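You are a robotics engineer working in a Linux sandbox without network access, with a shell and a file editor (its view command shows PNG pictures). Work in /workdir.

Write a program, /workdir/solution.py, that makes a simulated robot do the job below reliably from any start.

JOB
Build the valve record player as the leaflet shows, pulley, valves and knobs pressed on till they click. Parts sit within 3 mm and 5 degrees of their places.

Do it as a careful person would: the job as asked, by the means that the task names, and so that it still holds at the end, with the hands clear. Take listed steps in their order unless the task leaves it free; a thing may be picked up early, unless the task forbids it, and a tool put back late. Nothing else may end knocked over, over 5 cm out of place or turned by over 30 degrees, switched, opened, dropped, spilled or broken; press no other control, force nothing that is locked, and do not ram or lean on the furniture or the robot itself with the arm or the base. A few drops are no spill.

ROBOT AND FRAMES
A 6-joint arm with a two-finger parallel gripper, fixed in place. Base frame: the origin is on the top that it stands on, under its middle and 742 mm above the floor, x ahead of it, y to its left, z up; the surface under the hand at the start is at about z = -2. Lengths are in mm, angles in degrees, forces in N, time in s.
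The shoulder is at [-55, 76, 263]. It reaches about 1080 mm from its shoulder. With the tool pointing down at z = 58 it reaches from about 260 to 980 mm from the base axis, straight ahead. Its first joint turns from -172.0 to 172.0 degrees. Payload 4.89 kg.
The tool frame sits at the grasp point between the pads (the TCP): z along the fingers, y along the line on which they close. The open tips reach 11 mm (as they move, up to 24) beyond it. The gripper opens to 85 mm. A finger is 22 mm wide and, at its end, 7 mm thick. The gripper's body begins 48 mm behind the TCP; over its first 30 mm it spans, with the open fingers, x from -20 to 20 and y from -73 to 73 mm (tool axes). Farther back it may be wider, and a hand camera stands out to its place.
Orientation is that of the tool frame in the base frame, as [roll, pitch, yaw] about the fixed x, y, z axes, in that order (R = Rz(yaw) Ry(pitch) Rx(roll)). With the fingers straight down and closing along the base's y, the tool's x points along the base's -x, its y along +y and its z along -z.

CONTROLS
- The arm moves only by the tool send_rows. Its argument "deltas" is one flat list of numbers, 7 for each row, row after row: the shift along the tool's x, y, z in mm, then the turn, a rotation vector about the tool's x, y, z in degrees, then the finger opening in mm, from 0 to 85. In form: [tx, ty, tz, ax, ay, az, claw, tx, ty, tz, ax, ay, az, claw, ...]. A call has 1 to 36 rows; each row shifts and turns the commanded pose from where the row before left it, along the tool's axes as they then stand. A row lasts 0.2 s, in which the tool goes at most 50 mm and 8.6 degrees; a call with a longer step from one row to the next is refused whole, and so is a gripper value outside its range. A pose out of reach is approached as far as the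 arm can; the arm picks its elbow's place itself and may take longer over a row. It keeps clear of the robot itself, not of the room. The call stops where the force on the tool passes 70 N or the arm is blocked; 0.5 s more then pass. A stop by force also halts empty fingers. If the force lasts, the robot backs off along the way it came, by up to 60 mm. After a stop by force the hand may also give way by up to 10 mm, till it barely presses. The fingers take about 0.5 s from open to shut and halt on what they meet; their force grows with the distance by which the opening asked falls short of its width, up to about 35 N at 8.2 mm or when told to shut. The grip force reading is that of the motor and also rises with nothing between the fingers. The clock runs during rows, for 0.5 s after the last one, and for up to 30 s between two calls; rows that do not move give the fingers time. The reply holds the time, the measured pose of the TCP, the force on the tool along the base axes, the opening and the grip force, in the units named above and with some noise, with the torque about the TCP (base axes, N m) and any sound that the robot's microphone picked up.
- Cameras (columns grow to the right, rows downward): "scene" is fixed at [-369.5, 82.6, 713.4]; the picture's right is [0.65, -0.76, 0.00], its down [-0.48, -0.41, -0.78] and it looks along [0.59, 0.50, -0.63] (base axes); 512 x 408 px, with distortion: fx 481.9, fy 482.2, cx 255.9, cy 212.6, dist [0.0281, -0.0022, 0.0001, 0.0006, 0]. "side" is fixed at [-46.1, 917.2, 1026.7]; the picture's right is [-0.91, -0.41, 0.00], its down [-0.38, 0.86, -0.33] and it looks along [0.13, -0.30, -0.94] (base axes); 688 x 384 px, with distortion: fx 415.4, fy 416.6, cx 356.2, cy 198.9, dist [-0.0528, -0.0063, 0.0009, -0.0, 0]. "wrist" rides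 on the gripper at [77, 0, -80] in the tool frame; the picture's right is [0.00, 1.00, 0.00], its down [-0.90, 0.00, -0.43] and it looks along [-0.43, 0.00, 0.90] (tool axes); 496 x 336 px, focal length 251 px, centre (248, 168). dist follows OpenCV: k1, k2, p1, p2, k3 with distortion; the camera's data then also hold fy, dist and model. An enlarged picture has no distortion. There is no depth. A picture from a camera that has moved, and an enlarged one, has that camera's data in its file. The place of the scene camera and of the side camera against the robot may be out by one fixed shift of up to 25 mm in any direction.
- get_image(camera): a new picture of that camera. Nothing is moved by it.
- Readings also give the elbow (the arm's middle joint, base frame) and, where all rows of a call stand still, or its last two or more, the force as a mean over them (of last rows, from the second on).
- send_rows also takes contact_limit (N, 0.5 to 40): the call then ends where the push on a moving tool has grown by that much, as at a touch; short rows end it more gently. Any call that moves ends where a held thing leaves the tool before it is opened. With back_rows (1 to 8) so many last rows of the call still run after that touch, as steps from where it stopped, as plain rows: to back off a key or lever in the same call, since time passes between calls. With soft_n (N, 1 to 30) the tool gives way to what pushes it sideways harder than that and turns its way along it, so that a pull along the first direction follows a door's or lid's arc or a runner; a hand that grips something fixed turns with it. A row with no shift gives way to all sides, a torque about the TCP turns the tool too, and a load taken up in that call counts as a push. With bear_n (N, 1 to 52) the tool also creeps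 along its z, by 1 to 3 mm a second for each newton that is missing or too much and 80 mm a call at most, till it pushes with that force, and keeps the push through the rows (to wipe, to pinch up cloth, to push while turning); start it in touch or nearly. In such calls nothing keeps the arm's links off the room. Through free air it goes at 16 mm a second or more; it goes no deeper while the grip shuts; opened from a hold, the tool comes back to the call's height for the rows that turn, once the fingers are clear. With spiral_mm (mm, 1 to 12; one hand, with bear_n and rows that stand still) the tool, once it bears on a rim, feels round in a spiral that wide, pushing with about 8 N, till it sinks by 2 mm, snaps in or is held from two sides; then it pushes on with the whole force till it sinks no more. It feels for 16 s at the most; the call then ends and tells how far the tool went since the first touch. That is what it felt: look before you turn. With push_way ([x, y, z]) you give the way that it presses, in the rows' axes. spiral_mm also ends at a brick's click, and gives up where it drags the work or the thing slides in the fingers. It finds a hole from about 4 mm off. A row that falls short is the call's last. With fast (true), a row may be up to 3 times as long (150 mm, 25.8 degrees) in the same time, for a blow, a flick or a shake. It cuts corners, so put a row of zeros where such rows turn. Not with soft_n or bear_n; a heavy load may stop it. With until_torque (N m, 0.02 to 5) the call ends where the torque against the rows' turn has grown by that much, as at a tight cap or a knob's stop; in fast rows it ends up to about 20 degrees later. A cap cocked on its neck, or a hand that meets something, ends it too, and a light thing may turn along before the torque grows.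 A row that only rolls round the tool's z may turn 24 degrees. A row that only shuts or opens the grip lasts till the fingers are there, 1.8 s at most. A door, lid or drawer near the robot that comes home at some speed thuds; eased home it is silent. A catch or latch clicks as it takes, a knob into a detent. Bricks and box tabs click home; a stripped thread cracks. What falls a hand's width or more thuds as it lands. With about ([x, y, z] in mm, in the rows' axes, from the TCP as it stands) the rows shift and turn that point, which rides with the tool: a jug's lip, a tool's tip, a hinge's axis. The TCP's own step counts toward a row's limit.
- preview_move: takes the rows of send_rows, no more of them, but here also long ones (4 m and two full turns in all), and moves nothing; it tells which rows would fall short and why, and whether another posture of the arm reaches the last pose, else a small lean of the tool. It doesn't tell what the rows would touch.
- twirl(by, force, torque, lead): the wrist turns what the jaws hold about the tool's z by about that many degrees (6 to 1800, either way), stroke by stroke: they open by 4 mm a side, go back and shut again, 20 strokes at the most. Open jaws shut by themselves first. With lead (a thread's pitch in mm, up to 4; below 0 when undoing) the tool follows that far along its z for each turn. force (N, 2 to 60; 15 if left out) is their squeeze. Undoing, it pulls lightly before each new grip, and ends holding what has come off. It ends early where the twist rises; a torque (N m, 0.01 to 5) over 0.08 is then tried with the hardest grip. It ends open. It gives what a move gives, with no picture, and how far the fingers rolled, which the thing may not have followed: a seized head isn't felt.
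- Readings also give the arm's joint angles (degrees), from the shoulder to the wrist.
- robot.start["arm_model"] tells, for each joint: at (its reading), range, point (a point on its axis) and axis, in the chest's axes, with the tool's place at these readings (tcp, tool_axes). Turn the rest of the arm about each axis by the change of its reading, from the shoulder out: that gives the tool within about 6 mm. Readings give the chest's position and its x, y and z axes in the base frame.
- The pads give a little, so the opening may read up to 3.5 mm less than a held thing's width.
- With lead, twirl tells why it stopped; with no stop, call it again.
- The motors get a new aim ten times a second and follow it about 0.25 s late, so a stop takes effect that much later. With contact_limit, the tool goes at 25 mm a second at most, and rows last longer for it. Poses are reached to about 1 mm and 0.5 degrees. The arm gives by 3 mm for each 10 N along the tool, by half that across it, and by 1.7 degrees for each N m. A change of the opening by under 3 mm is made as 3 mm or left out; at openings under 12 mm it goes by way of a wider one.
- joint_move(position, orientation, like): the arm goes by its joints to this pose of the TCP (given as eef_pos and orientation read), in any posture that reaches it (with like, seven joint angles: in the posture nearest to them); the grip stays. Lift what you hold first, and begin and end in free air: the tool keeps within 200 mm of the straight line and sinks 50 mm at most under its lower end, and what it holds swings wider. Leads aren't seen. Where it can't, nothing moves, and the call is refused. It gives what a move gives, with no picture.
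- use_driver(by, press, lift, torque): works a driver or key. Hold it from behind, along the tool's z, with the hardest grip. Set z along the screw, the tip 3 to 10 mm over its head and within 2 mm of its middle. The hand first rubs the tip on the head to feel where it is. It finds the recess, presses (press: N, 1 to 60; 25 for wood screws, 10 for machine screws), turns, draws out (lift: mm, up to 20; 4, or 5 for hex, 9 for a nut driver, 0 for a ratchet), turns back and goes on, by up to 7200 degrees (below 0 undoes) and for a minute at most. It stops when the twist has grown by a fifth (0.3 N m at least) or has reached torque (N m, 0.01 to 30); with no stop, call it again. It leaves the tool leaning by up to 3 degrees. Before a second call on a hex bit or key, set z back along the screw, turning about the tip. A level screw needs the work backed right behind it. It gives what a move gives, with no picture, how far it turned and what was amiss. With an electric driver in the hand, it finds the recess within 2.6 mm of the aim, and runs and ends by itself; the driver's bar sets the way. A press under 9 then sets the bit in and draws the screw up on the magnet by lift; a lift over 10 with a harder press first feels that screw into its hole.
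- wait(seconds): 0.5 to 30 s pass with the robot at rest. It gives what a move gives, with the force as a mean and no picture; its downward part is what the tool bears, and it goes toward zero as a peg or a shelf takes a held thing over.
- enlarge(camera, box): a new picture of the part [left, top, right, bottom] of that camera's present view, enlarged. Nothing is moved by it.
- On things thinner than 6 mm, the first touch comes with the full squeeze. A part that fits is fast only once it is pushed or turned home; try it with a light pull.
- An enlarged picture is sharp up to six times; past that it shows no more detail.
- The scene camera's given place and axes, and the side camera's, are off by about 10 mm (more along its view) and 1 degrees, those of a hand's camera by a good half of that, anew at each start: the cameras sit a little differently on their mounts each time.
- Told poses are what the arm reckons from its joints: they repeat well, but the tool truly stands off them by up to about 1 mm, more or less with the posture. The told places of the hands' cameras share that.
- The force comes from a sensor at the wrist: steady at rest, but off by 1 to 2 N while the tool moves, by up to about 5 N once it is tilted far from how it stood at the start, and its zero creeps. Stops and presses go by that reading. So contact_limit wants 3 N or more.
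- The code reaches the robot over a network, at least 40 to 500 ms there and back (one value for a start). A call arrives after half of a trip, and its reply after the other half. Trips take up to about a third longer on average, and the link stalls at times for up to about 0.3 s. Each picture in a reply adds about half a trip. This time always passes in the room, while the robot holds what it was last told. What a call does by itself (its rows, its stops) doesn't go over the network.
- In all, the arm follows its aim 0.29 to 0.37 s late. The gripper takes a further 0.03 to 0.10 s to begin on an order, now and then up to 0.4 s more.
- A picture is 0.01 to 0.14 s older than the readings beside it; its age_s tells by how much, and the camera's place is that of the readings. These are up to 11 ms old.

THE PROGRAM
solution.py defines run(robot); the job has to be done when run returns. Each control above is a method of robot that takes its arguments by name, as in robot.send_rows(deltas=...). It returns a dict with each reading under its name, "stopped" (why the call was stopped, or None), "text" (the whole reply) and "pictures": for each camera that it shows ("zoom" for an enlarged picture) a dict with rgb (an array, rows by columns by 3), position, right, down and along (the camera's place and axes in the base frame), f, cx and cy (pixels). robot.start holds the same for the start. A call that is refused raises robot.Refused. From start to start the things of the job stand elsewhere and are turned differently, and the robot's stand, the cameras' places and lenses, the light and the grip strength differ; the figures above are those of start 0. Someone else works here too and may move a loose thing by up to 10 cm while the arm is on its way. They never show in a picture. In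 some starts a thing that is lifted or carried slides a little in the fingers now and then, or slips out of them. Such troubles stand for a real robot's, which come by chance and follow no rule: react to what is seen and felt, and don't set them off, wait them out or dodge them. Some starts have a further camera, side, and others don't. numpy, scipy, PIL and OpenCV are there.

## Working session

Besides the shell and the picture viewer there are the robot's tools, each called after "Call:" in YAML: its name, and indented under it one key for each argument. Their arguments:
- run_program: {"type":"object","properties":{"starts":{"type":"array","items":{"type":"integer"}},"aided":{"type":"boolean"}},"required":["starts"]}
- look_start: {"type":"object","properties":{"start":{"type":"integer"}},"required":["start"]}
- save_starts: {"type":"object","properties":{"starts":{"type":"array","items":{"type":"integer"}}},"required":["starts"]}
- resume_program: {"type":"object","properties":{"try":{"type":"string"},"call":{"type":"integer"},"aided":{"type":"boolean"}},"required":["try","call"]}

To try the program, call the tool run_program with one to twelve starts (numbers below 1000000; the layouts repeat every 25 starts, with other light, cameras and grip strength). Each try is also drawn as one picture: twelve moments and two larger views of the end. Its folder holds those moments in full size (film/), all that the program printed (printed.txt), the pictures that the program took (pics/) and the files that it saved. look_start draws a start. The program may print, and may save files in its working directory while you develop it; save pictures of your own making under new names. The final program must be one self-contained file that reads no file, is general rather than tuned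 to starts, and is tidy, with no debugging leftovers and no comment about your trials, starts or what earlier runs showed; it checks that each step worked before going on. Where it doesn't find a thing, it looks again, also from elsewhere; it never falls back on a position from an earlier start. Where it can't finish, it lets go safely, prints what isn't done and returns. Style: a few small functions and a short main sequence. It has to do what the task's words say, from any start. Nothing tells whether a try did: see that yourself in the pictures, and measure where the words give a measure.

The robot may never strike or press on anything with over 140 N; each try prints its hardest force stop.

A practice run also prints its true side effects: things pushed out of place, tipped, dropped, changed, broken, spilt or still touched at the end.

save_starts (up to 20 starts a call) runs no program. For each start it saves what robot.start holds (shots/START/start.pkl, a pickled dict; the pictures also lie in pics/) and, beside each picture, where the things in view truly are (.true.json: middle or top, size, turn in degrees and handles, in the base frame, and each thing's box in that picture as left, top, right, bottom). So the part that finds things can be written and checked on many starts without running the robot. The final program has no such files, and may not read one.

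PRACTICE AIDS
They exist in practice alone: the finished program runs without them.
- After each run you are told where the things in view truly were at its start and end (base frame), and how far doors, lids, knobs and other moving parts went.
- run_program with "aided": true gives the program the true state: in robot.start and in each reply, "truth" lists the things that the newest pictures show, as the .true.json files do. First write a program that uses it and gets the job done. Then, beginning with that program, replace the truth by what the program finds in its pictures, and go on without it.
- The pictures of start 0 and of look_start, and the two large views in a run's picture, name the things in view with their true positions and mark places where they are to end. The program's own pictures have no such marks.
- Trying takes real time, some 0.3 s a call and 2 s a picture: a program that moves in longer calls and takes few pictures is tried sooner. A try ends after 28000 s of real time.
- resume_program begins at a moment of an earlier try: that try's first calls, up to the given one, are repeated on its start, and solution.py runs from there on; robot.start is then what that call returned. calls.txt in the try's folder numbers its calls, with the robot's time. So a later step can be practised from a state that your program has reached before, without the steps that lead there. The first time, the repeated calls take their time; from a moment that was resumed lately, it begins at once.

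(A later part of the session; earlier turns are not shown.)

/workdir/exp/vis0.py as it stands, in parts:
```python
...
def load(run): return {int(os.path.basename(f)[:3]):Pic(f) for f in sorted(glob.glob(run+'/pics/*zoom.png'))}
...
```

```bash
cd /workdir && cat src/c_vision.py src/d_kitfind.py
```

```text
# ---------------------------------------------------------------- pictures

class View:
    """A picture with its camera; mount corrects the camera's told pose."""

    def __init__(self, picture, mount=np.eye(4), screens=()):
        axes = np.array([picture[k] for k in ("right", "down", "along")]).T
        self.told = shift(picture["position"]) @ turn(turn_of(axes))
        self.pose = self.told @ mount
        self.f = picture["f"]
        self.centre = np.array([picture["cx"], picture["cy"]]) - 0.5
        self.rgb = np.asarray(picture["rgb"], np.float32)
        self.tone = cv2.GaussianBlur(np.sqrt(self.rgb + 12), (0, 0), 0.8)
        self.screens = list(screens)

    def pixels(self, points):
        q = carry(inv(self.pose), points)
        return q[..., :2] / np.maximum(q[..., 2:], 1) * self.f + self.centre

    def on_level(self, pixel, z):
        ray = self.pose[:3, :3] @ np.r_[(pixel - self.centre) / self.f, 1]
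        return place(self.pose) + ray * (z - self.pose[2, 3]) / min(ray[2], -0.05)

    def scale(self, point):
        return self.f / carry(inv(self.pose), point)[2]

    def shows(self, pixels, margin=3):
        return ((pixels > margin) & (pixels < np.array(self.rgb.shape[1::-1]) - 1 - margin)).all(-1)

    def outline(self, solids, pose, others=()):
        """The edge points of a model that this view should show, with their pixels and normals."""
        bodies, eye = posed(solids, pose), place(self.pose)
        pieces = [(carry(at, p), t @ at[:3, :3].T) for s, at in bodies for p, t in s.edges(carry(inv(at), eye))]
        points, tangents = map(np.concatenate, zip(*pieces))
        pixels = self.pixels(points)
        seen = self.shows(pixels) & in_sight(points, eye, bodies + self.screens + list(others))
        along = unit(self.pixels(points + 0.1 * tangents) - pixels)
        return points[seen], pixels[seen], (along[:, ::-1] * [1, -1])[seen]

    def edge_field(self, blur):
        """The edges' strength (0 to 1) and doubled direction, as two channels."""
        tone = cv2.GaussianBlur(self.tone, (0, 0), blur)
        gx, gy = (cv2.Sobel(tone, -1, *way) * np.hypot(blur, 1) / 8 for way in ((1, 0), (0, 1)))
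        xx, xy, yy = (gx * gx).sum(2), (gx * gy).sum(2), (gy * gy).sum(2)
        return np.dstack([xx - yy, 2 * xy]) / (xx + yy + 0.25)[..., None]

    def nearest_edges(self, pixels, normals, reach):
        """For each pixel: the way along its normal to the likeliest edge, and that edge's weight."""
        steps = np.arange(-np.ceil(reach) - 2, np.ceil(reach) + 3)
        across = pixels[:, None] + steps[:, None] * normals[:, None]
        along = (normals[:, ::-1] * [1, -1])[:, None]
        strip = sum(sample(self.tone, across + k * along) for k in (-1.5, 0, 1.5)) / 3
        slope = norm(strip[:, 2:] - strip[:, :-2], axis=2)
        before, here, after = slope[:, :-2], slope[:, 1:-1], slope[:, 2:]
        ways = steps[2:-2] + np.clip((before - after) / np.minimum(2 * (before + after) - 4 * here, -1e-6), -1, 1)
        weights = ((here >= before) & (here > after)) * here ** 2 / (here ** 2 + 0.4)
        best = np.arange(len(ways)), (weights * np.exp(-(ways / reach) ** 2)).argmax(1)
        return ways[best], weights[best]


def sample(image, pixels):
    return cv2.remap(image, pixels.astype(np.float32), None, cv2.INTER_LINEAR, borderMode=cv2.BORDER_REPLICATE)


def refine(solids, pose, views, play, others=(), reaches=(1.5, 1.0, 0.6, 0.4, 0.3)):
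    """Fits a model to the edges in the views. play: how far it may be off, as for nudge.

    Returns the pose and the share of the model's edges that the pictures confirm."""
    step, share = np.zeros(6), 0.0
    for reach in reaches:
        now, matches = nudge(pose, step), []
        for view in views:
            points, pixels, normals = view.outline(solids, now, others)
            if len(points) >= 10:
                scale = view.scale(points.mean(0))
                span = max(reach * scale, 1.5)
                ways, weights = view.nearest_edges(pixels, normals, span)
                matches.append((view, carry(inv(now), points), pixels + ways[:, None] * normals, normals / span, weights))
        if not matches:
            return pose, 0.0

        def misses(step):
            return np.concatenate([((view.pixels(carry(nudge(pose, step), points)) - found) * normals).sum(1)
                                   for view, points, found, normals, _ in matches])

        weights = np.concatenate([match[-1] for match in matches])
        for _ in range(4):
            miss = misses(step)
            slopes = np.array([misses(step + 0.01 * e) - miss for e in np.eye(6)]) / 0.01
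            trust = slopes * weights / (1 + (2 * miss) ** 2) ** 2
            prior = 1 / np.square(play)
            step = step - np.linalg.solve(trust @ slopes.T + np.diag(prior), trust @ miss + prior * step)
        share = np.mean(weights * (np.abs(misses(step)) < 0.8))
    return nudge(pose, step), share


def slide(solids, pose, views, fields, offsets):
    """How well the model's edges agree with the views' edge fields at each of the offsets."""
    total = np.zeros(len(offsets))
    for view, field in zip(views, fields):
        points, pixels, normals = view.outline(solids, pose)
        if len(points) >= 10:
            some = slice(None, None, len(points) // 150 + 1)
            middle, (nx, ny) = points.mean(0), normals[some].T
            moves = view.pixels(middle + offsets) - view.pixels(middle)
            found = sample(field, pixels[some] + moves[:, None])
            total += (found[..., 0] * (nx * nx - ny * ny) + found[..., 1] * 2 * nx * ny).mean(1)
    return total / len(views)


def match(solids, guesses, views, radius, play, others=()):
    """The best fit of a model within radius of any of the guessed poses, and its share of edges."""
    pitch = max(radius / 14, 0.4)
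    offsets = np.array([(x, y, 0) for x, y in product(np.arange(-radius, radius + 0.01, pitch), repeat=2)])
    fields = [view.edge_field(max(0.6 * pitch * view.scale(place(guesses[0])), 0.7)) for view in views]
    found = []
    for guess in guesses:
        scores = slide(solids, guess, views, fields, offsets)
        found.append((scores.max(), shift(offsets[scores.argmax()]) @ guess))
    found.sort(key=lambda item: -item[0])
    reaches = np.geomspace(2 * pitch, 0.3, 4 if pitch < 1 else 7)
    return max((refine(solids, pose, views, play, others, reaches) for _, pose in found[:5]), key=lambda fit: fit[1])


def likeness(rgb, colour):
    """How like the colour each pixel is, from 0 to 1; brightness counts for little."""
    r, g, b = np.moveaxis(np.log(rgb + 20) - np.log(np.float32(colour) + 20), -1, 0)
    return np.exp(-((r + g + b) / 2.4) ** 2 - ((r - b) / 0.42) ** 2 - ((r - 2 * g + b) / 0.26) ** 2)


def grid(xs, ys, z):
    return np.stack(np.broadcast_arrays(xs[None], ys[:, None], z), -1).astype(float)


def spot_kit(view, pitch=6):
    """The kit's rough pose from the colours of plinth, record and platter, and how well they match."""
    cells = grid(np.arange(-360, 210, pitch), np.arange(-246, 150, pitch), 45)
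    record, platter = (norm((cells - place(part.home))[..., :2], axis=-1) for part in (RECORD, PLATTER))
    patches = [(PLINTH.gap(cells) < 0, WALNUT), ((record > 22) & (record < 42), ORANGE),
               ((record > 50) & (record < 84), BLACK), ((platter > 25) & (platter < 78), SLATE),
               ((platter > 92) & (platter < 114), OAK), ((record > 92) & (record < 114), OAK)]
    maps = [cv2.blur(likeness(view.rgb, colour), (3, 3)) for _, colour in patches]
    span, best = np.arange(-780, 780, pitch), (None, -1)
    for yaw in range(0, 360, 3):
        frame = shift(view.on_level(view.centre, 45) * [1, 1, 0]) @ turn(yaw * Z)
        pixels, scores = view.pixels(carry(frame, grid(span, span, 45))), 1
        for (patch, _), like in zip(patches, maps):
            level = sample(like, pixels) * view.shows(pixels) + 0.01
            scores = scores * cv2.matchTemplate(level, np.float32(patch / patch.sum()), cv2.TM_CCORR)
        _, score, _, corner = cv2.minMaxLoc(scores ** (1 / len(patches)))
        if score > best[1]:
            best = frame @ shift(*(span[list(corner)] - cells[0, 0, :2]), 0), score
    return best
```

```bash
cd /workdir && cat src/e_hand.py src/f_bench.py; cat dev.py; cat exp/e3.py; cat tr.py mp.py mq.py
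```

```text
# ---------------------------------------------------------------- the arm

DOWN = turn(180 * X)


def pointing_down(side, lean=0.0):
    """The hand pointing down with its camera towards the heading side, leant over to that side."""
    return turn(side * Z) @ turn(lean * Y) @ DOWN


def tip_reach(opening):
    return np.sqrt(57.15 ** 2 - (opening / 2 - 6) ** 2) - 33.15


@lru_cache(None)
def hand_solids(opening):
    half, tip = opening / 2, tip_reach(opening)
    link = np.array([0, 34 - opening / 2.9, -12 - opening / 4 - tip])
    solids = [Box((-20, 20), (-40, 40), (-100, -48)), Box((-40, 40), (-40, 40), (-200, -96)),
              Box((62, 98), (-16, 16), (-120, -88)), Box((-57, -30), (-18, 18), (-125, -83))]
    for side in np.eye(4), turn(180 * Z):
        solids += [Box((-11, 11), (half, half + 7), (tip - 38, tip), side),
                   Box((-8, 8), (half, half + 11), (tip - 13, tip - 5), side),
                   Box((-8, 8), (half, half + 14), (tip - 44, tip - 12), side),
                   Box((-20, 20), (half, half + 15), (-50, tip - 39), side),
                   Box((-14, 14), (half, half + 31), (tip - 58, tip - 43), side),
                   Box((-14, 14), (-7, 7), (0, norm(link) + 7),
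                       side @ shift(0, half + 24, tip - 51) @ turn(swing(Z, link)))]
    return solids


@lru_cache(None)
def skin(solid):
    """Points all over a solid's surface."""
    size = solid.high - solid.low
    if isinstance(solid, Box):
        counts = np.minimum(size // 4 + 2, 9).astype(int)
        points = np.array(list(product(*map(np.linspace, solid.low, solid.high, counts))))
        return carry(solid.at, points[solid.gap(points) > -0.01])
    return carry(solid.at, np.concatenate([p for eye in (X, Y) for p, _ in solid.edges(999 * eye)])[::2])


@lru_cache(None)
def hand_skin(opening):
    return np.concatenate([skin(solid) for solid in hand_solids(opening)])


def between(start, goal, pitch=45.0, spin=0):
    """Poses from start to goal, a row apart; spin adds whole turns about the tool's axis."""
    leans = [swing(-Z, pose[:3, 2]) for pose in (start, goal)]
    sides = [heading((turn(-lean) @ pose)[:3, 0]) for lean, pose in zip(leans, (start, goal))]
    twist = wrap(sides[1] - sides[0]) + 360 * spin
    count = int(max(norm(place(goal) - place(start)) / pitch, (abs(twist) + norm(leans[1] - leans[0])) / 8.4)) + 1
    return [shift(place(start) * (1 - t) + place(goal) * t) @ turn(leans[0] * (1 - t) + leans[1] * t)
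            @ pointing_down(sides[0] + t * twist) for t in np.arange(1, count + 1) / count]


def rows_through(poses, claw):
    steps = [inv(a) @ b for a, b in zip(poses, poses[1:])]
    return [float(x) for step in steps for x in (*place(step), *turn_of(step), claw)]


class Arm:
    def __init__(self, robot):
        self.robot, self.claw, self.mount = robot, 85.0, np.eye(4)
        self.read(robot.start)
        self.model = {key: np.array(value, float) for key, value in robot.start["arm_model"].items()}
        self.chest = shift(robot.start["chest position"])
        self.lens = View(robot.start["pictures"]["wrist"])
        self.eye = inv(self.pose) @ self.lens.told

    def read(self, reply):
        self.reply = reply
        self.pose = shift(reply["eef_pos"]) @ turn(Rotation.from_euler("xyz", reply["orientation"], True).as_rotvec(True))
        self.joints, self.opening = np.array(reply["joint angles"]), reply["opening"]
        self.force = np.array(reply.get("mean force", reply["wrist_force"]))

    def links(self, joints):
        """The tool's pose and the joints' places and axes at these joint angles."""
        model, pose, points, axes = self.model, self.chest, [], []
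        for point, axis, angle in zip(model["point"], model["axis"], joints - model["at"]):
            points.append(carry(pose, point))
            axes.append(pose[:3, :3] @ axis)
            pose = pose @ shift(point) @ turn(axis * angle) @ shift(-point)
        tool = shift(model["tcp"])
        tool[:3, :3] = model["tool_axes"].T
        return pose @ tool, np.array(points), np.array(axes)

    def solve(self, goal, joints):
        """The joint angles near the given ones that reach the goal, or None."""
        for _ in range(25):
            pose, points, axes = self.links(joints)
            miss = np.r_[place(goal) - place(pose), 5 * turn_of(goal @ inv(pose))]
            if norm(miss) < 1:
                low, high = (self.model["range"] + np.outer(norm(axes, axis=1), [3, -3])).T
                return joints if (low <= joints + 0.01).all() and (joints - 0.01 <= high).all() else None
            slopes = np.c_[np.radians(np.cross(axes, place(pose) - points)), 5 * axes]
            step = np.linalg.solve(slopes @ slopes.T + 0.02 * np.eye(len(joints)), slopes @ miss)
            joints = joints + step * min(1, 25 / np.abs(step).max())
        return None

    def limb_points(self, joints):
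        """Points along the middle of the forearm and the wrist."""
        pose, points, axes = self.links(joints)
        wrist = carry(pose, -242 * Z)
        ends = [(points[3], points[4]), (points[4] + 20 * axes[4], points[5]), (points[5] + 20 * axes[5], wrist),
                (carry(pose, -265 * Z), carry(pose, -200 * Z))]
        return np.concatenate([np.linspace(a, b, 6) for a, b in ends])

    def allows(self, poses):
        """Whether the arm can follow these poses without meeting itself."""
        some = poses[::-(len(poses) // 36 + 1)][::-1]
        r = self.robot.preview_move(deltas=rows_through([self.pose] + some, self.claw))
        print(r["text"], list(r))
        return True

    def follow(self, poses, **options):
        """Sends the poses as rows; tells whether all of them ran."""
        for first in range(0, len(poses), 36):
            chunk = poses[first:first + 36]
            start = poses[first - 1] if first else self.pose
            self.read(self.robot.send_rows(deltas=rows_through([start] + chunk, self.claw), **options))
            if self.reply["stopped"] or "out of reach" in self.reply["text"]:
                return False
        return True

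    def move(self, goal, pitch=45.0, **options):
        return self.follow(between(self.pose, goal, pitch), **options)

    def grip(self, opening):
        self.claw = float(np.clip(opening, 0, 85))
        self.follow([self.pose])

    def picture(self, point=None, size=None):
        """A view from the hand's camera, enlarged to what lies within size of the point."""
        height, width = self.lens.rgb.shape[:2]
        middle = half = np.array([width, height]) / 2
        if point is not None:
            self.lens.pose = self.pose @ self.eye @ self.mount
            half = middle * np.clip(size * self.lens.scale(point) / middle[1], 1 / 6, 1)
            middle = np.clip(self.lens.pixels(point), half, 2 * middle - half)
        reply = self.robot.enlarge(camera="wrist", box=np.r_[middle - half, middle + half].tolist())
        return View(reply["pictures"]["zoom"], self.mount, posed(hand_solids(round(self.opening))[4:], self.pose))

    def facing(self, point, side, slant, distance):
        """The pose from which the camera sees the point from the heading side, slant off the vertical."""
        sight = turn(12 * X)[:3, 2] * distance
        return shift(point) @ pointing_down(side, slant - 13.4) @ shift(-carry(self.eye, sight))


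def find_kit(arm):
    fixed = [spot_kit(View(p)) for name, p in arm.robot.start["pictures"].items() if name != "wrist"]
    kit, score = max(fixed, key=lambda found: found[1])
    arm.move(arm.facing(carry(kit, (-20, -50, 45)), heading(kit[:3, 0]) - 90, 0, 400))
    kit, score = spot_kit(arm.picture())
    print(score)
    views, poses = [], []
    for side, slant, distance, radius in (-90, 5, 300, 30), (-90, 42, 230, 8), (-140, 10, 200, 12), (-20, -8, 200, 14), (0, 40, 230, 12), (70, 10, 230, 14):
        point = carry(kit, (150, 40, 50))
        arm.move(arm.facing(point, heading(kit[:3, 0]) + side, slant, distance))
        views.append(arm.picture(point, 45 + 1.5 * radius))
        yaws = range(-9, 10, 3) if len(views) == 1 else [0]
        guesses = [shift(point) @ turn(yaw * Z) @ shift(-point) @ kit for yaw in yaws]
        pose, share = match(FITTINGS, guesses, views[-1:], radius, (9, 9, 5, .5, .5, 2))
        print(place(pose), share)
        poses.append(pose)
        kit = shift(place(pose) * [1, 1, 0]) @ turn(heading(pose[:3, 0]) * Z)
    marks = np.array([place(f.at) + f.z[-1] * Z for f in SOCKETS + BORES[2:]])
    seen = [view.pixels(carry(pose, marks)) for view, pose in zip(views, poses)]

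    def misses(x):
        for view in views:
            view.pose = view.told @ nudge(np.eye(4), x[:6])
        return np.r_[np.ravel([view.pixels(carry(nudge(kit, x[6:]), marks)) - s for view, s in zip(views, seen)]), x[9:11] * 3]

    s = least_squares(misses, np.zeros(12), loss="soft_l1")
    print(s.x.round(2), np.abs(s.fun).mean(), np.abs(s.fun).max())
    arm.mount = nudge(np.eye(4), s.x[:6])
    return nudge(kit, s.x[6:])
import glob,os,json,pickle,time
for f in sorted(glob.glob('/workdir/src/[a-y]_*.py')): exec(compile(open(f).read(),f,'exec'))
from mont import mont
np.set_printoptions(suppress=True,precision=2,linewidth=170)
def pic(run,n,kind='zoom'):
    f=glob.glob(f'/workdir/runs/{run}*/pics/{n:03d}_{kind}.png')[0]
    d=json.load(open(f[:-4]+'.json')); d['rgb']=cv2.imread(f)[...,::-1].copy(); return d
def overlay(v,solids,pose,others=(),k=2,crop=None,gain=1):
    im=cv2.resize(np.clip(255*(v.rgb/255)**(1/gain),0,255).astype(np.uint8),None,fx=k,fy=k,interpolation=cv2.INTER_CUBIC)
    P,px,n=v.outline(solids,pose,others)
    for p in px: cv2.circle(im,tuple(np.round(((p+.5)*k-.5)*16).astype(int).tolist()),12,(0,255,0),-1,cv2.LINE_AA,4)
    if crop and len(px):
        c=((px.min(0)+px.max(0))/2*k); c=np.clip(c,crop/2,np.maximum(np.array(im.shape[1::-1])-crop/2,crop/2)).astype(int)
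        im=im[c[1]-crop//2:c[1]+crop//2,c[0]-crop//2:c[0]+crop//2]
    return im
SL={'drive motor':(320,-177),'idler wheel':(255,-107),'platter':(-245,-131.5),'record weight':(385,-37),'arm rest':(320,103),'counterweight':(385,103),'motor pulley':(385,-177),'vinyl single':(-245,56)}
def truekit(truth):
    A=np.array([SL[t['name']] for t in truth if t['name'] in SL]); B=np.array([t['centre'][:2] for t in truth if t['name'] in SL])
    a=(A-A.mean(0))@[1,1j]; b=(B-B.mean(0))@[1,1j]; yaw=np.degrees(np.angle((b*a.conj()).sum()))
    return shift(*B.mean(0),0)@turn(yaw*Z)@shift(*-A.mean(0),0)
def tri(*obs):
    A=np.zeros((3,3));b=np.zeros(3)
    for v,uv in obs:
        p=place(v.pose); d=unit(v.pose[:3,:3]@np.r_[(np.array(uv)-v.centre)/v.f,1]);M=np.eye(3)-np.outer(d,d);A+=M;b+=M@p
    return np.linalg.solve(A,b)
def tune(make,x,sets,steps=(.8,.4,.2,.1,.05),others=()):
    "make(x)->(solids, poses list); maximise edge strength"
    x=np.array(x,float)
    for st in steps:
        G=[]
        for v,T in zip(sets,make(x)[1]):
            t=cv2.GaussianBlur(v.tone,(0,0),max(.5,st*v.scale(place(T))*.7)); G.append([cv2.Sobel(t,-1,1,0),cv2.Sobel(t,-1,0,1)])
        def sc(x):
            S,Ts=make(x); tot=0
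            for v,T,(gx,gy) in zip(sets,Ts,G):
                P,px,n=v.outline(S,T,others)
                g=norm(sample(gx,px[None])[0]*n[:,:1]+sample(gy,px[None])[0]*n[:,1:],axis=1); tot+=np.sqrt(g).mean()
            return tot
        b=sc(x)
        for it in range(6):
            imp=False
            for i in range(len(x)):
                for s in (1,-1):
                    y=x.copy(); y[i]+=s*st; c=sc(y)
                    if c>b: b,x,imp=c,y,True; break
            if not imp: break
    return x
def bundle(make,x,views,prior,reaches=(1.5,1,.7,.5,.35,.25,.25)):
    "make(x)->(solids,[poses],[mounts or None]); least squares on edges"
    x=np.array(x,float); x0=x.copy(); prior=np.broadcast_to(np.array(prior,float),x.shape)
    def pts(x,counts=None):
        S,Ts,Ms=make(x); out=[];cs=[]
        for i,(v,T) in enumerate(zip(views,Ts)):
            if Ms: v.pose=v.told@Ms[i]
            B=posed(S,T); pc=[(carry(at,p),t@at[:3,:3].T) for s,at in B for p,t in s.edges(carry(inv(at),place(v.pose)))]
            out.append([np.concatenate(a) for a in zip(*pc)]+[B])
        return out
    for reach in reaches:
        x+=1e-3*np.random.rand(len(x))
        P=pts(x); m=[]
        for v,(p,t,B) in zip(views,P):
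            px=v.pixels(p); seen=v.shows(px,6)&in_sight(p,place(v.pose),B+v.screens)
            n=unit(v.pixels(p+.1*t)-px)[:,::-1]*[1,-1]; span=max(1.5,reach*v.scale(p[seen].mean(0)))
            w,wt=v.nearest_edges(px[seen],n[seen],span); m.append((seen,px[seen]+w[:,None]*n[seen],n[seen]/span,wt))
        def res(x): return np.concatenate([((v.pixels(p[s])-e)*n).sum(1) for v,(p,t,B),(s,e,n,wt) in zip(views,pts(x),m)])
        W=np.concatenate([a[-1] for a in m]); r=res(x); J=np.array([(res(x+1e-6*e)-r)/1e-6 for e in np.eye(len(x))]); d=np.zeros(len(x))
        for _ in range(6):
            t=J*W/(1+(2*(r+d@J))**2)**2
            d=-np.linalg.solve(t@J.T+np.diag(1/prior**2),t@r+(x-x0)/prior**2)
        x=x+d
    pts(x); print('share',np.mean(W*(abs(r+d@J)<.8)).round(2),'med',np.median(abs(r+d@J)).round(2))
    return x
import pickle
def run(robot):
    np.set_printoptions(suppress=True,precision=2)
    arm=Arm(robot); kit=find_kit(arm); yaw=heading(kit[:3,0]); log=[]
    def look(p,side,slant,dist,size=None):
        p=carry(kit,p); g=arm.facing(p,yaw+side,slant,dist)
        h=max(g[2,3],arm.pose[2,3],150)
        a=shift(0,0,h-arm.pose[2,3])@arm.pose; b=shift(0,0,h-g[2,3])@g
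        path=between(arm.pose,a)+between(a,b)+between(b,g)
        j=arm.joints
        for q in path:
            if j is not None: j=arm.solve(q,j)
        ok=arm.follow(path); print(ok,j,arm.joints)
        arm.picture(p if size else None,size); log.append((arm.pose,arm.opening))
    look((250,120,10),0,10,300,90)
    look((230,-180,10),-90,10,380,130)
    look((230,60,10),-90,5,380,130)
    for t in robot.start['truth']:
        if t['name'] in('main bearing','spindle hub','arm pillar'):
            p=carry(inv(kit),t['centre'])
            if t['name']=='arm pillar' and p[1]<120: continue
            if t['name']=='spindle hub' and p[0]>370: continue
            look(p,-90,8,220,45); look(p,-20,25,220,45)
    if abs(robot.start['eef_pos'][0]-260)<1:
        look((250,200,100),-90,15,420); look((350,200,100),-90,45,450); look((50,200,100),-90,45,450); look((450,50,0),-120,15,400)
        look((-245,56,30),-50,66,260,60); look((-245,-132,20),-20,66,260,60); look((30,-167,20),-70,60,230,70); look((-66,78,60),-60,60,200,22); look((173,-50,55),-110,60,200,28)
        look((320,103,60),-50,50,200,30);look((320,103,60),-90,0,200,30)
        look((100,-100,40),-90,13.4,220)
        for d in ([.2,0,0,0,0,0],[.2,0,0,0,0,0],[-.2,0,0,0,0,0],[0,.3,0,0,0,0],[0,-.3,0,0,0,0],[0,0,0,.3,0,0],[0,0,0,-.3,0,0],[0,0,0,0,.3,0],[0,0,0,0,-.3,0],[0,0,20,0,0,0],[0,0,-20,0,0,0],[0]*6):
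            p=arm.pose; arm.move(p@nudge(np.eye(4),np.array(d,float))); e=inv(p)@arm.pose; print(d,place(e),turn_of(e))
        arm.allows([shift(0,0,30)@arm.pose]); arm.allows([shift(0,0,30)@arm.pose,shift(900,0,30)@arm.pose]); arm.allows([shift(150,150,50)@pointing_down(180)])
    arm.grip(25); arm.picture(carry(arm.pose,15*Z),25); log.append((arm.pose,arm.opening))
    pickle.dump(dict(log=log,kit=kit,mount=arm.mount,truth=robot.start['truth']),open('log.pkl','wb'))
import json,glob,numpy as np,pickle
def truth(s):
    T={}
    for f in glob.glob(f'shots/{s}/pics/*.true.json'):
        for t in json.load(open(f))['things']:
            T[(t['name'],tuple(t['centre']))]=t
    return list(T.values())
if __name__=='__main__':
  for s in range(25):
    T=truth(s)
    d=pickle.load(open(f'shots/{s}/start.pkl','rb'))
    pl=[t for t in T if t['name']=='platter'][0]; vi=[t for t in T if t['name']=='vinyl single'][0]
    a=np.radians(pl['yaw']);R=np.array([[np.cos(a),-np.sin(a)],[np.sin(a),np.cos(a)]])
    o=np.array(pl['centre'][:2])
    print('==',s,'yaw',pl['yaw'],'platter',pl['centre'],'base in kit',np.round(R.T@-o),'eef',d['eef_pos'],list(d['pictures']),len(T), 'f',d['pictures']['wrist']['f'])
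    out=[]
    for t in sorted(T,key=lambda t:t['name']):
        p=R.T@(np.array(t['centre'][:2])-o)
        if s==0 or s==1 or t['yaw']!=pl['yaw'] and t['name']!='tone arm' or t['tilt']:
            print('   ',t['name'],np.round(p),t['centre'][2],t['size'],t['yaw']-pl['yaw'],t['tilt'],t['foot_top_z'],{k:v for k,v in t.items() if k not in('name','centre','size','yaw','tilt','foot_top_z','box')})
import sys,cv2,glob,os
from mont import mont
# mp.py rundir cols out idx...
d=sys.argv[1];cols=int(sys.argv[2]);out=sys.argv[3]
fs=sorted(glob.glob(d+'/pics/*.png'))
idx=[]
for a in sys.argv[4:]:
    if '-' in a: x,y=a.split('-'); idx+=range(int(x),int(y)+1)
    else: idx.append(int(a))
fs=[f for i in idx for f in fs if int(os.path.basename(f).split('_')[0])==i]
mont([cv2.imread(f)[...,::-1] for f in fs],cols,out,[os.path.basename(f)[:-4] for f in fs])
import sys,cv2,glob,os
from mont import mont
# mq.py rundir cols out from to  (by order of pictures) [scale]
d=sys.argv[1];cols=int(sys.argv[2]);out=sys.argv[3]
fs=[f for f in sorted(glob.glob(d+'/pics/*.png'),key=lambda f:int(os.path.basename(f).split('_')[0])) if '/000_' not in f]
print(len(fs))
fs=fs[int(sys.argv[4]):int(sys.argv[5])]
sc=float(sys.argv[6]) if len(sys.argv)>6 else 1
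mont([cv2.resize(cv2.imread(f)[...,::-1],None,fx=sc,fy=sc,interpolation=cv2.INTER_AREA) for f in fs],cols,out,[os.path.basename(f)[:-4] for f in fs])
```

View /workdir/start0/pics/000_scene.png

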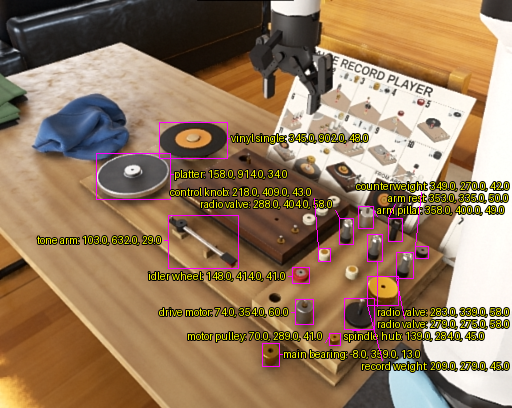

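View /workdir/start0/pics/000_wrist.png

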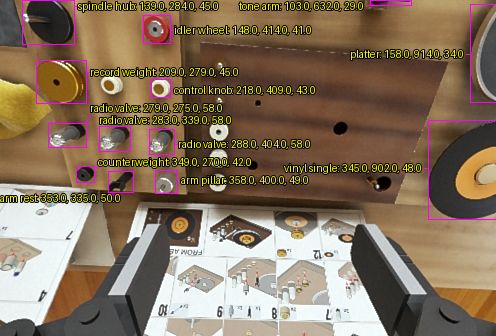

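```bash
cd /workdir && ls runs v exp pics; ls runs/007_start21*/ runs/007_start21*/pics | head -80; cat mont.py; python3 -c "
import pickle
d=pickle.load(open('shots/0/start.pkl','rb'))
print({k:v for k,v in d.items() if k!='pictures'})
"; cat shots/0/pics/000_scene.true.json | head -c 3500
```

```text
exp:
ba1.py
e1.py
e2.py
e3.py
lib0.py
m1.py
vis0.py

pics:

runs:
002_start1
004_start16
005_start0
006_start20
007_start16
007_start21
007_start9

v:
a.png
b.png
c.png
cal.pkl
runs/007_start21/:
calls.txt
film
film.png
log.pkl
pics
printed.txt
solution.py

runs/007_start21/pics:
000_scene.json
000_scene.png
000_side.json
000_side.png
000_wrist.json
000_wrist.png
003_zoom.json
003_zoom.png
005_zoom.json
005_zoom.png
008_zoom.json
008_zoom.png
010_zoom.json
010_zoom.png
013_zoom.json
013_zoom.png
015_zoom.json
015_zoom.png
018_zoom.json
018_zoom.png
020_zoom.json
020_zoom.png
023_zoom.json
023_zoom.png
025_zoom.json
025_zoom.png
028_zoom.json
028_zoom.png
030_zoom.json
030_zoom.png
033_zoom.json
033_zoom.png
035_zoom.json
035_zoom.png
038_zoom.json
038_zoom.png
040_zoom.json
040_zoom.png
043_zoom.json
043_zoom.png
045_zoom.json
045_zoom.png
047_zoom.json
047_zoom.png
050_zoom.json
050_zoom.png
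053_zoom.json
053_zoom.png
055_zoom.json
055_zoom.png
058_zoom.json
058_zoom.png
060_zoom.json
060_zoom.png
063_zoom.json
063_zoom.png
065_zoom.json
065_zoom.png
068_zoom.json
068_zoom.png
070_zoom.json
070_zoom.png
089_zoom.json
089_zoom.png
import pickle,sys,numpy as np,cv2
def mont(ims,cols,out,labels=None):
    h=max(i.shape[0] for i in ims);w=max(i.shape[1] for i in ims)
    rows=(len(ims)+cols-1)//cols
    M=np.zeros((rows*h,cols*w,3),np.uint8)
    for k,i in enumerate(ims):
        i=i.copy()
        if labels: cv2.putText(i,str(labels[k]),(4,18),0,0.6,(255,0,255),2)
        M[k//cols*h:k//cols*h+i.shape[0],k%cols*w:k%cols*w+i.shape[1]]=i
    cv2.imwrite(out,M[...,::-1])
if __name__=='__main__':
    cam=sys.argv[1]; S=list(map(int,sys.argv[3:]))
    D=[pickle.load(open(f'shots/{s}/start.pkl','rb')) for s in S]
    mont([d['pictures'][cam]['rgb'] for d in D],3,sys.argv[2],S)
{'stopped': None, 'text': 'time_s: 0.0\neef_pos: [248.4, 532.2, 317.7]\norientation: [-180.0, 0.0, 180.0]\nwrist_force: [0.1, -0.1, 0.1]\ntorque: [0.01, 0.02, -0.01]\nopening: 85.1\ngripper_force: 0.1\njoint angles: [56.8, 10.3, 0.0, 97.7, 108.0, 90.0, 56.8]\nelbow: [96.0, 67.0, 680.9]\nchest position: [0.1, -0.0, 263.1]\nchest axes: [[1.0, -0.0004, 0.0], [0.0004, 1.0, 0.0], [0.0, 0.0, 1.0]]', 'time_s': 0.0, 'eef_pos': [248.4, 532.2, 317.7], 'orientation': [-180.0, 0.0, 180.0], 'wrist_force': [0.1, -0.1, 0.1], 'torque': [0.01, 0.02, -0.01], 'opening': 85.1, 'gripper_force': 0.1, 'joint angles': [56.8, 10.3, 0.0, 97.7, 108.0, 90.0, 56.8], 'elbow': [96.0, 67.0, 680.9], 'chest position': [0.1, -0.0, 263.1], 'chest axes': [[1.0, -0.0004, 0.0], [0.0004, 1.0, 0.0], [0.0, 0.0, 1.0]], 'arm_model': {'at': [56.8, 10.3, 0.0, 97.75, 108.03, 89.97, 56.83], 'range': [[-170.0, 170.0], [-95.0, 112.0], [0.0, 0.0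], [2.0, 164.0], [-66.0, 273.0], [-170.0, 170.0], [-175.0, 175.0]], 'point': [[60.0, 0.0, 0.0], [-55.5, 75.6, 0.0], [-55.5, 75.6, 0.0], [95.7, 67.4, 418.2], [299.8, 379.3, 296.7], [193.5, 448.8, 296.7], [248.2, 532.5, 196.7]], 'axis': [[0.0, 0.0, 1.0], [-0.8368, 0.5475, 0.0], [0.0, 0.0, 0.0], [-0.8368, 0.5475, 0.0], [0.8368, -0.5475, 0.0], [-0.5475, -0.8368, 0.0004], [-0.0006, -0.0001, -1.0]], 'slides': [False, False, False, False, False, False, False], 'tcp': [248.1, 532.5, 54.7], 'tool_axes': [[-1.0, 0.0005, 0.0006], [0.0005, 1.0, -0.0001], [-0.0006, -0.0001, -1.0]]}}
{"time_s": 0.0, "things": [{"name": "main bearing", "centre": [-8.0, 359.0, 13.0], "size": [28.0, 28.0, 30.0], "yaw": 18.0, "tilt": 0, "foot_top_z": [-2.0, 28.0], "box": [262, 343, 279, 366]}, {"name": "spindle hub", "centre": [139.0, 284.0, 45.0], "size": [50.0, 50.0, 71.0], "yaw": -94.0, "tilt": 0, "foot_top_z": [9.0, 80.0], "box": [344, 298, 374, 329]}, {"name": "drive motor", "centre": [74.0, 354.0, 60.0], "size": [28.0, 28.0, 49.0], "yaw": -94.0, "tilt": 0, "foot_top_z": [35.0, 84.0], "box": [295, 299, 313, 324]}, {"name": "vinyl single", "centre": [345.0, 902.0, 48.0], "size": [175.0, 175.0, 2.0], "yaw": -94.0, "tilt": 0, "foot_top_z": [47.0, 49.0], "box": [159, 122, 227, 158]}, {"name": "idler wheel", "centre": [148.0, 414.0, 41.0], "size": [30.0, 30.0, 12.0], "yaw": -94.0, "tilt": 0, "foot_top_z": [35.0, 47.0], "box": [292, 267, 309, 283]}, {"name": "arm pillar", "centre": [358.0, 400.0, 49.0], "size": [26.0, 26.0, 67.0], "yaw": -94.0, "tilt": 0, "foot_top_z": [15.0, 82.0], "box": [358, 206, 373, 228]}, {"name": "platter", "centre": [158.0, 914.0, 34.0], "size": [170.0, 170.0, 21.0], "yaw": -94.0, "tilt": 0, "foot_top_z": [23.0, 44.0], "box": [96, 153, 170, 199]}, {"name": "record weight", "centre":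 [209.0, 279.0, 45.0], "size": [52.0, 52.0, 20.0], "yaw": -94.0, "tilt": 0, "foot_top_z": [35.0, 55.0], "box": [367, 276, 398, 305]}, {"name": "tone arm", "centre": [103.0, 632.0, 29.0], "size": [24.0, 200.0, 19.0], "yaw": -4.0, "tilt": 0, "foot_top_z": [19.0, 38.0], "box": [168, 215, 238, 268]}, {"name": "arm rest", "centre": [353.0, 335.0, 50.0], "size": [18.0, 14.0, 65.0], "yaw": -94.0, "tilt": 0, "foot_top_z": [17.0, 82.0], "box": [388, 218, 402, 241]}, {"name": "counterweight", "centre": [349.0, 270.0, 42.0], "size": [22.0, 22.0, 13.0], "yaw": -94.0, "tilt": 0, "foot_top_z": [35.0, 48.0], "box": [415, 246, 428, 258]}, {"name": "motor pulley", "centre": [70.0, 289.0, 41.0], "size": [16.0, 16.0, 12.0], "yaw": -94.0, "tilt": 0, "foot_top_z": [35.0, 47.0], "box": [329, 333, 340, 345]}, {"name": "radio valve", "centre": [288.0, 404.0, 58.0], "size": [22.0, 22.0, 62.0], "yaw": -94.0, "tilt": 0, "foot_top_z": [27.0, 89.0], "box": [339, 218, 353, 244]}, {"name": "radio valve", "centre": [283.0, 339.0, 58.0], "size": [22.0, 22.0, 62.0], "yaw": -94.0, "tilt": 0, "foot_top_z": [27.0, 89.0], "box": [367, 234, 382, 261]}, {"name": "radio valve", "centre": [279.0, 275.0, 58.0], "size": [22.0, 22.0, 62.0], "yaw": -94.0, "tilt": 0, "foot_top_z": [27.0, 89.0], "box": [396, 252, 413, 278]}, {"name": "control knob", "centre": [218.0, 409.0, 43.0], "size": [22.0, 22.0, 16.0], "yaw": -94.0, "tilt": 0, "foot_top_z": [35.0, 51.0], "box": [318, 248, 330, 261]}]}
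```

```bash
cd /workdir && python3 mq.py runs/007_start21 5 v/a.png 0 30 0.7
```

```text
29
```

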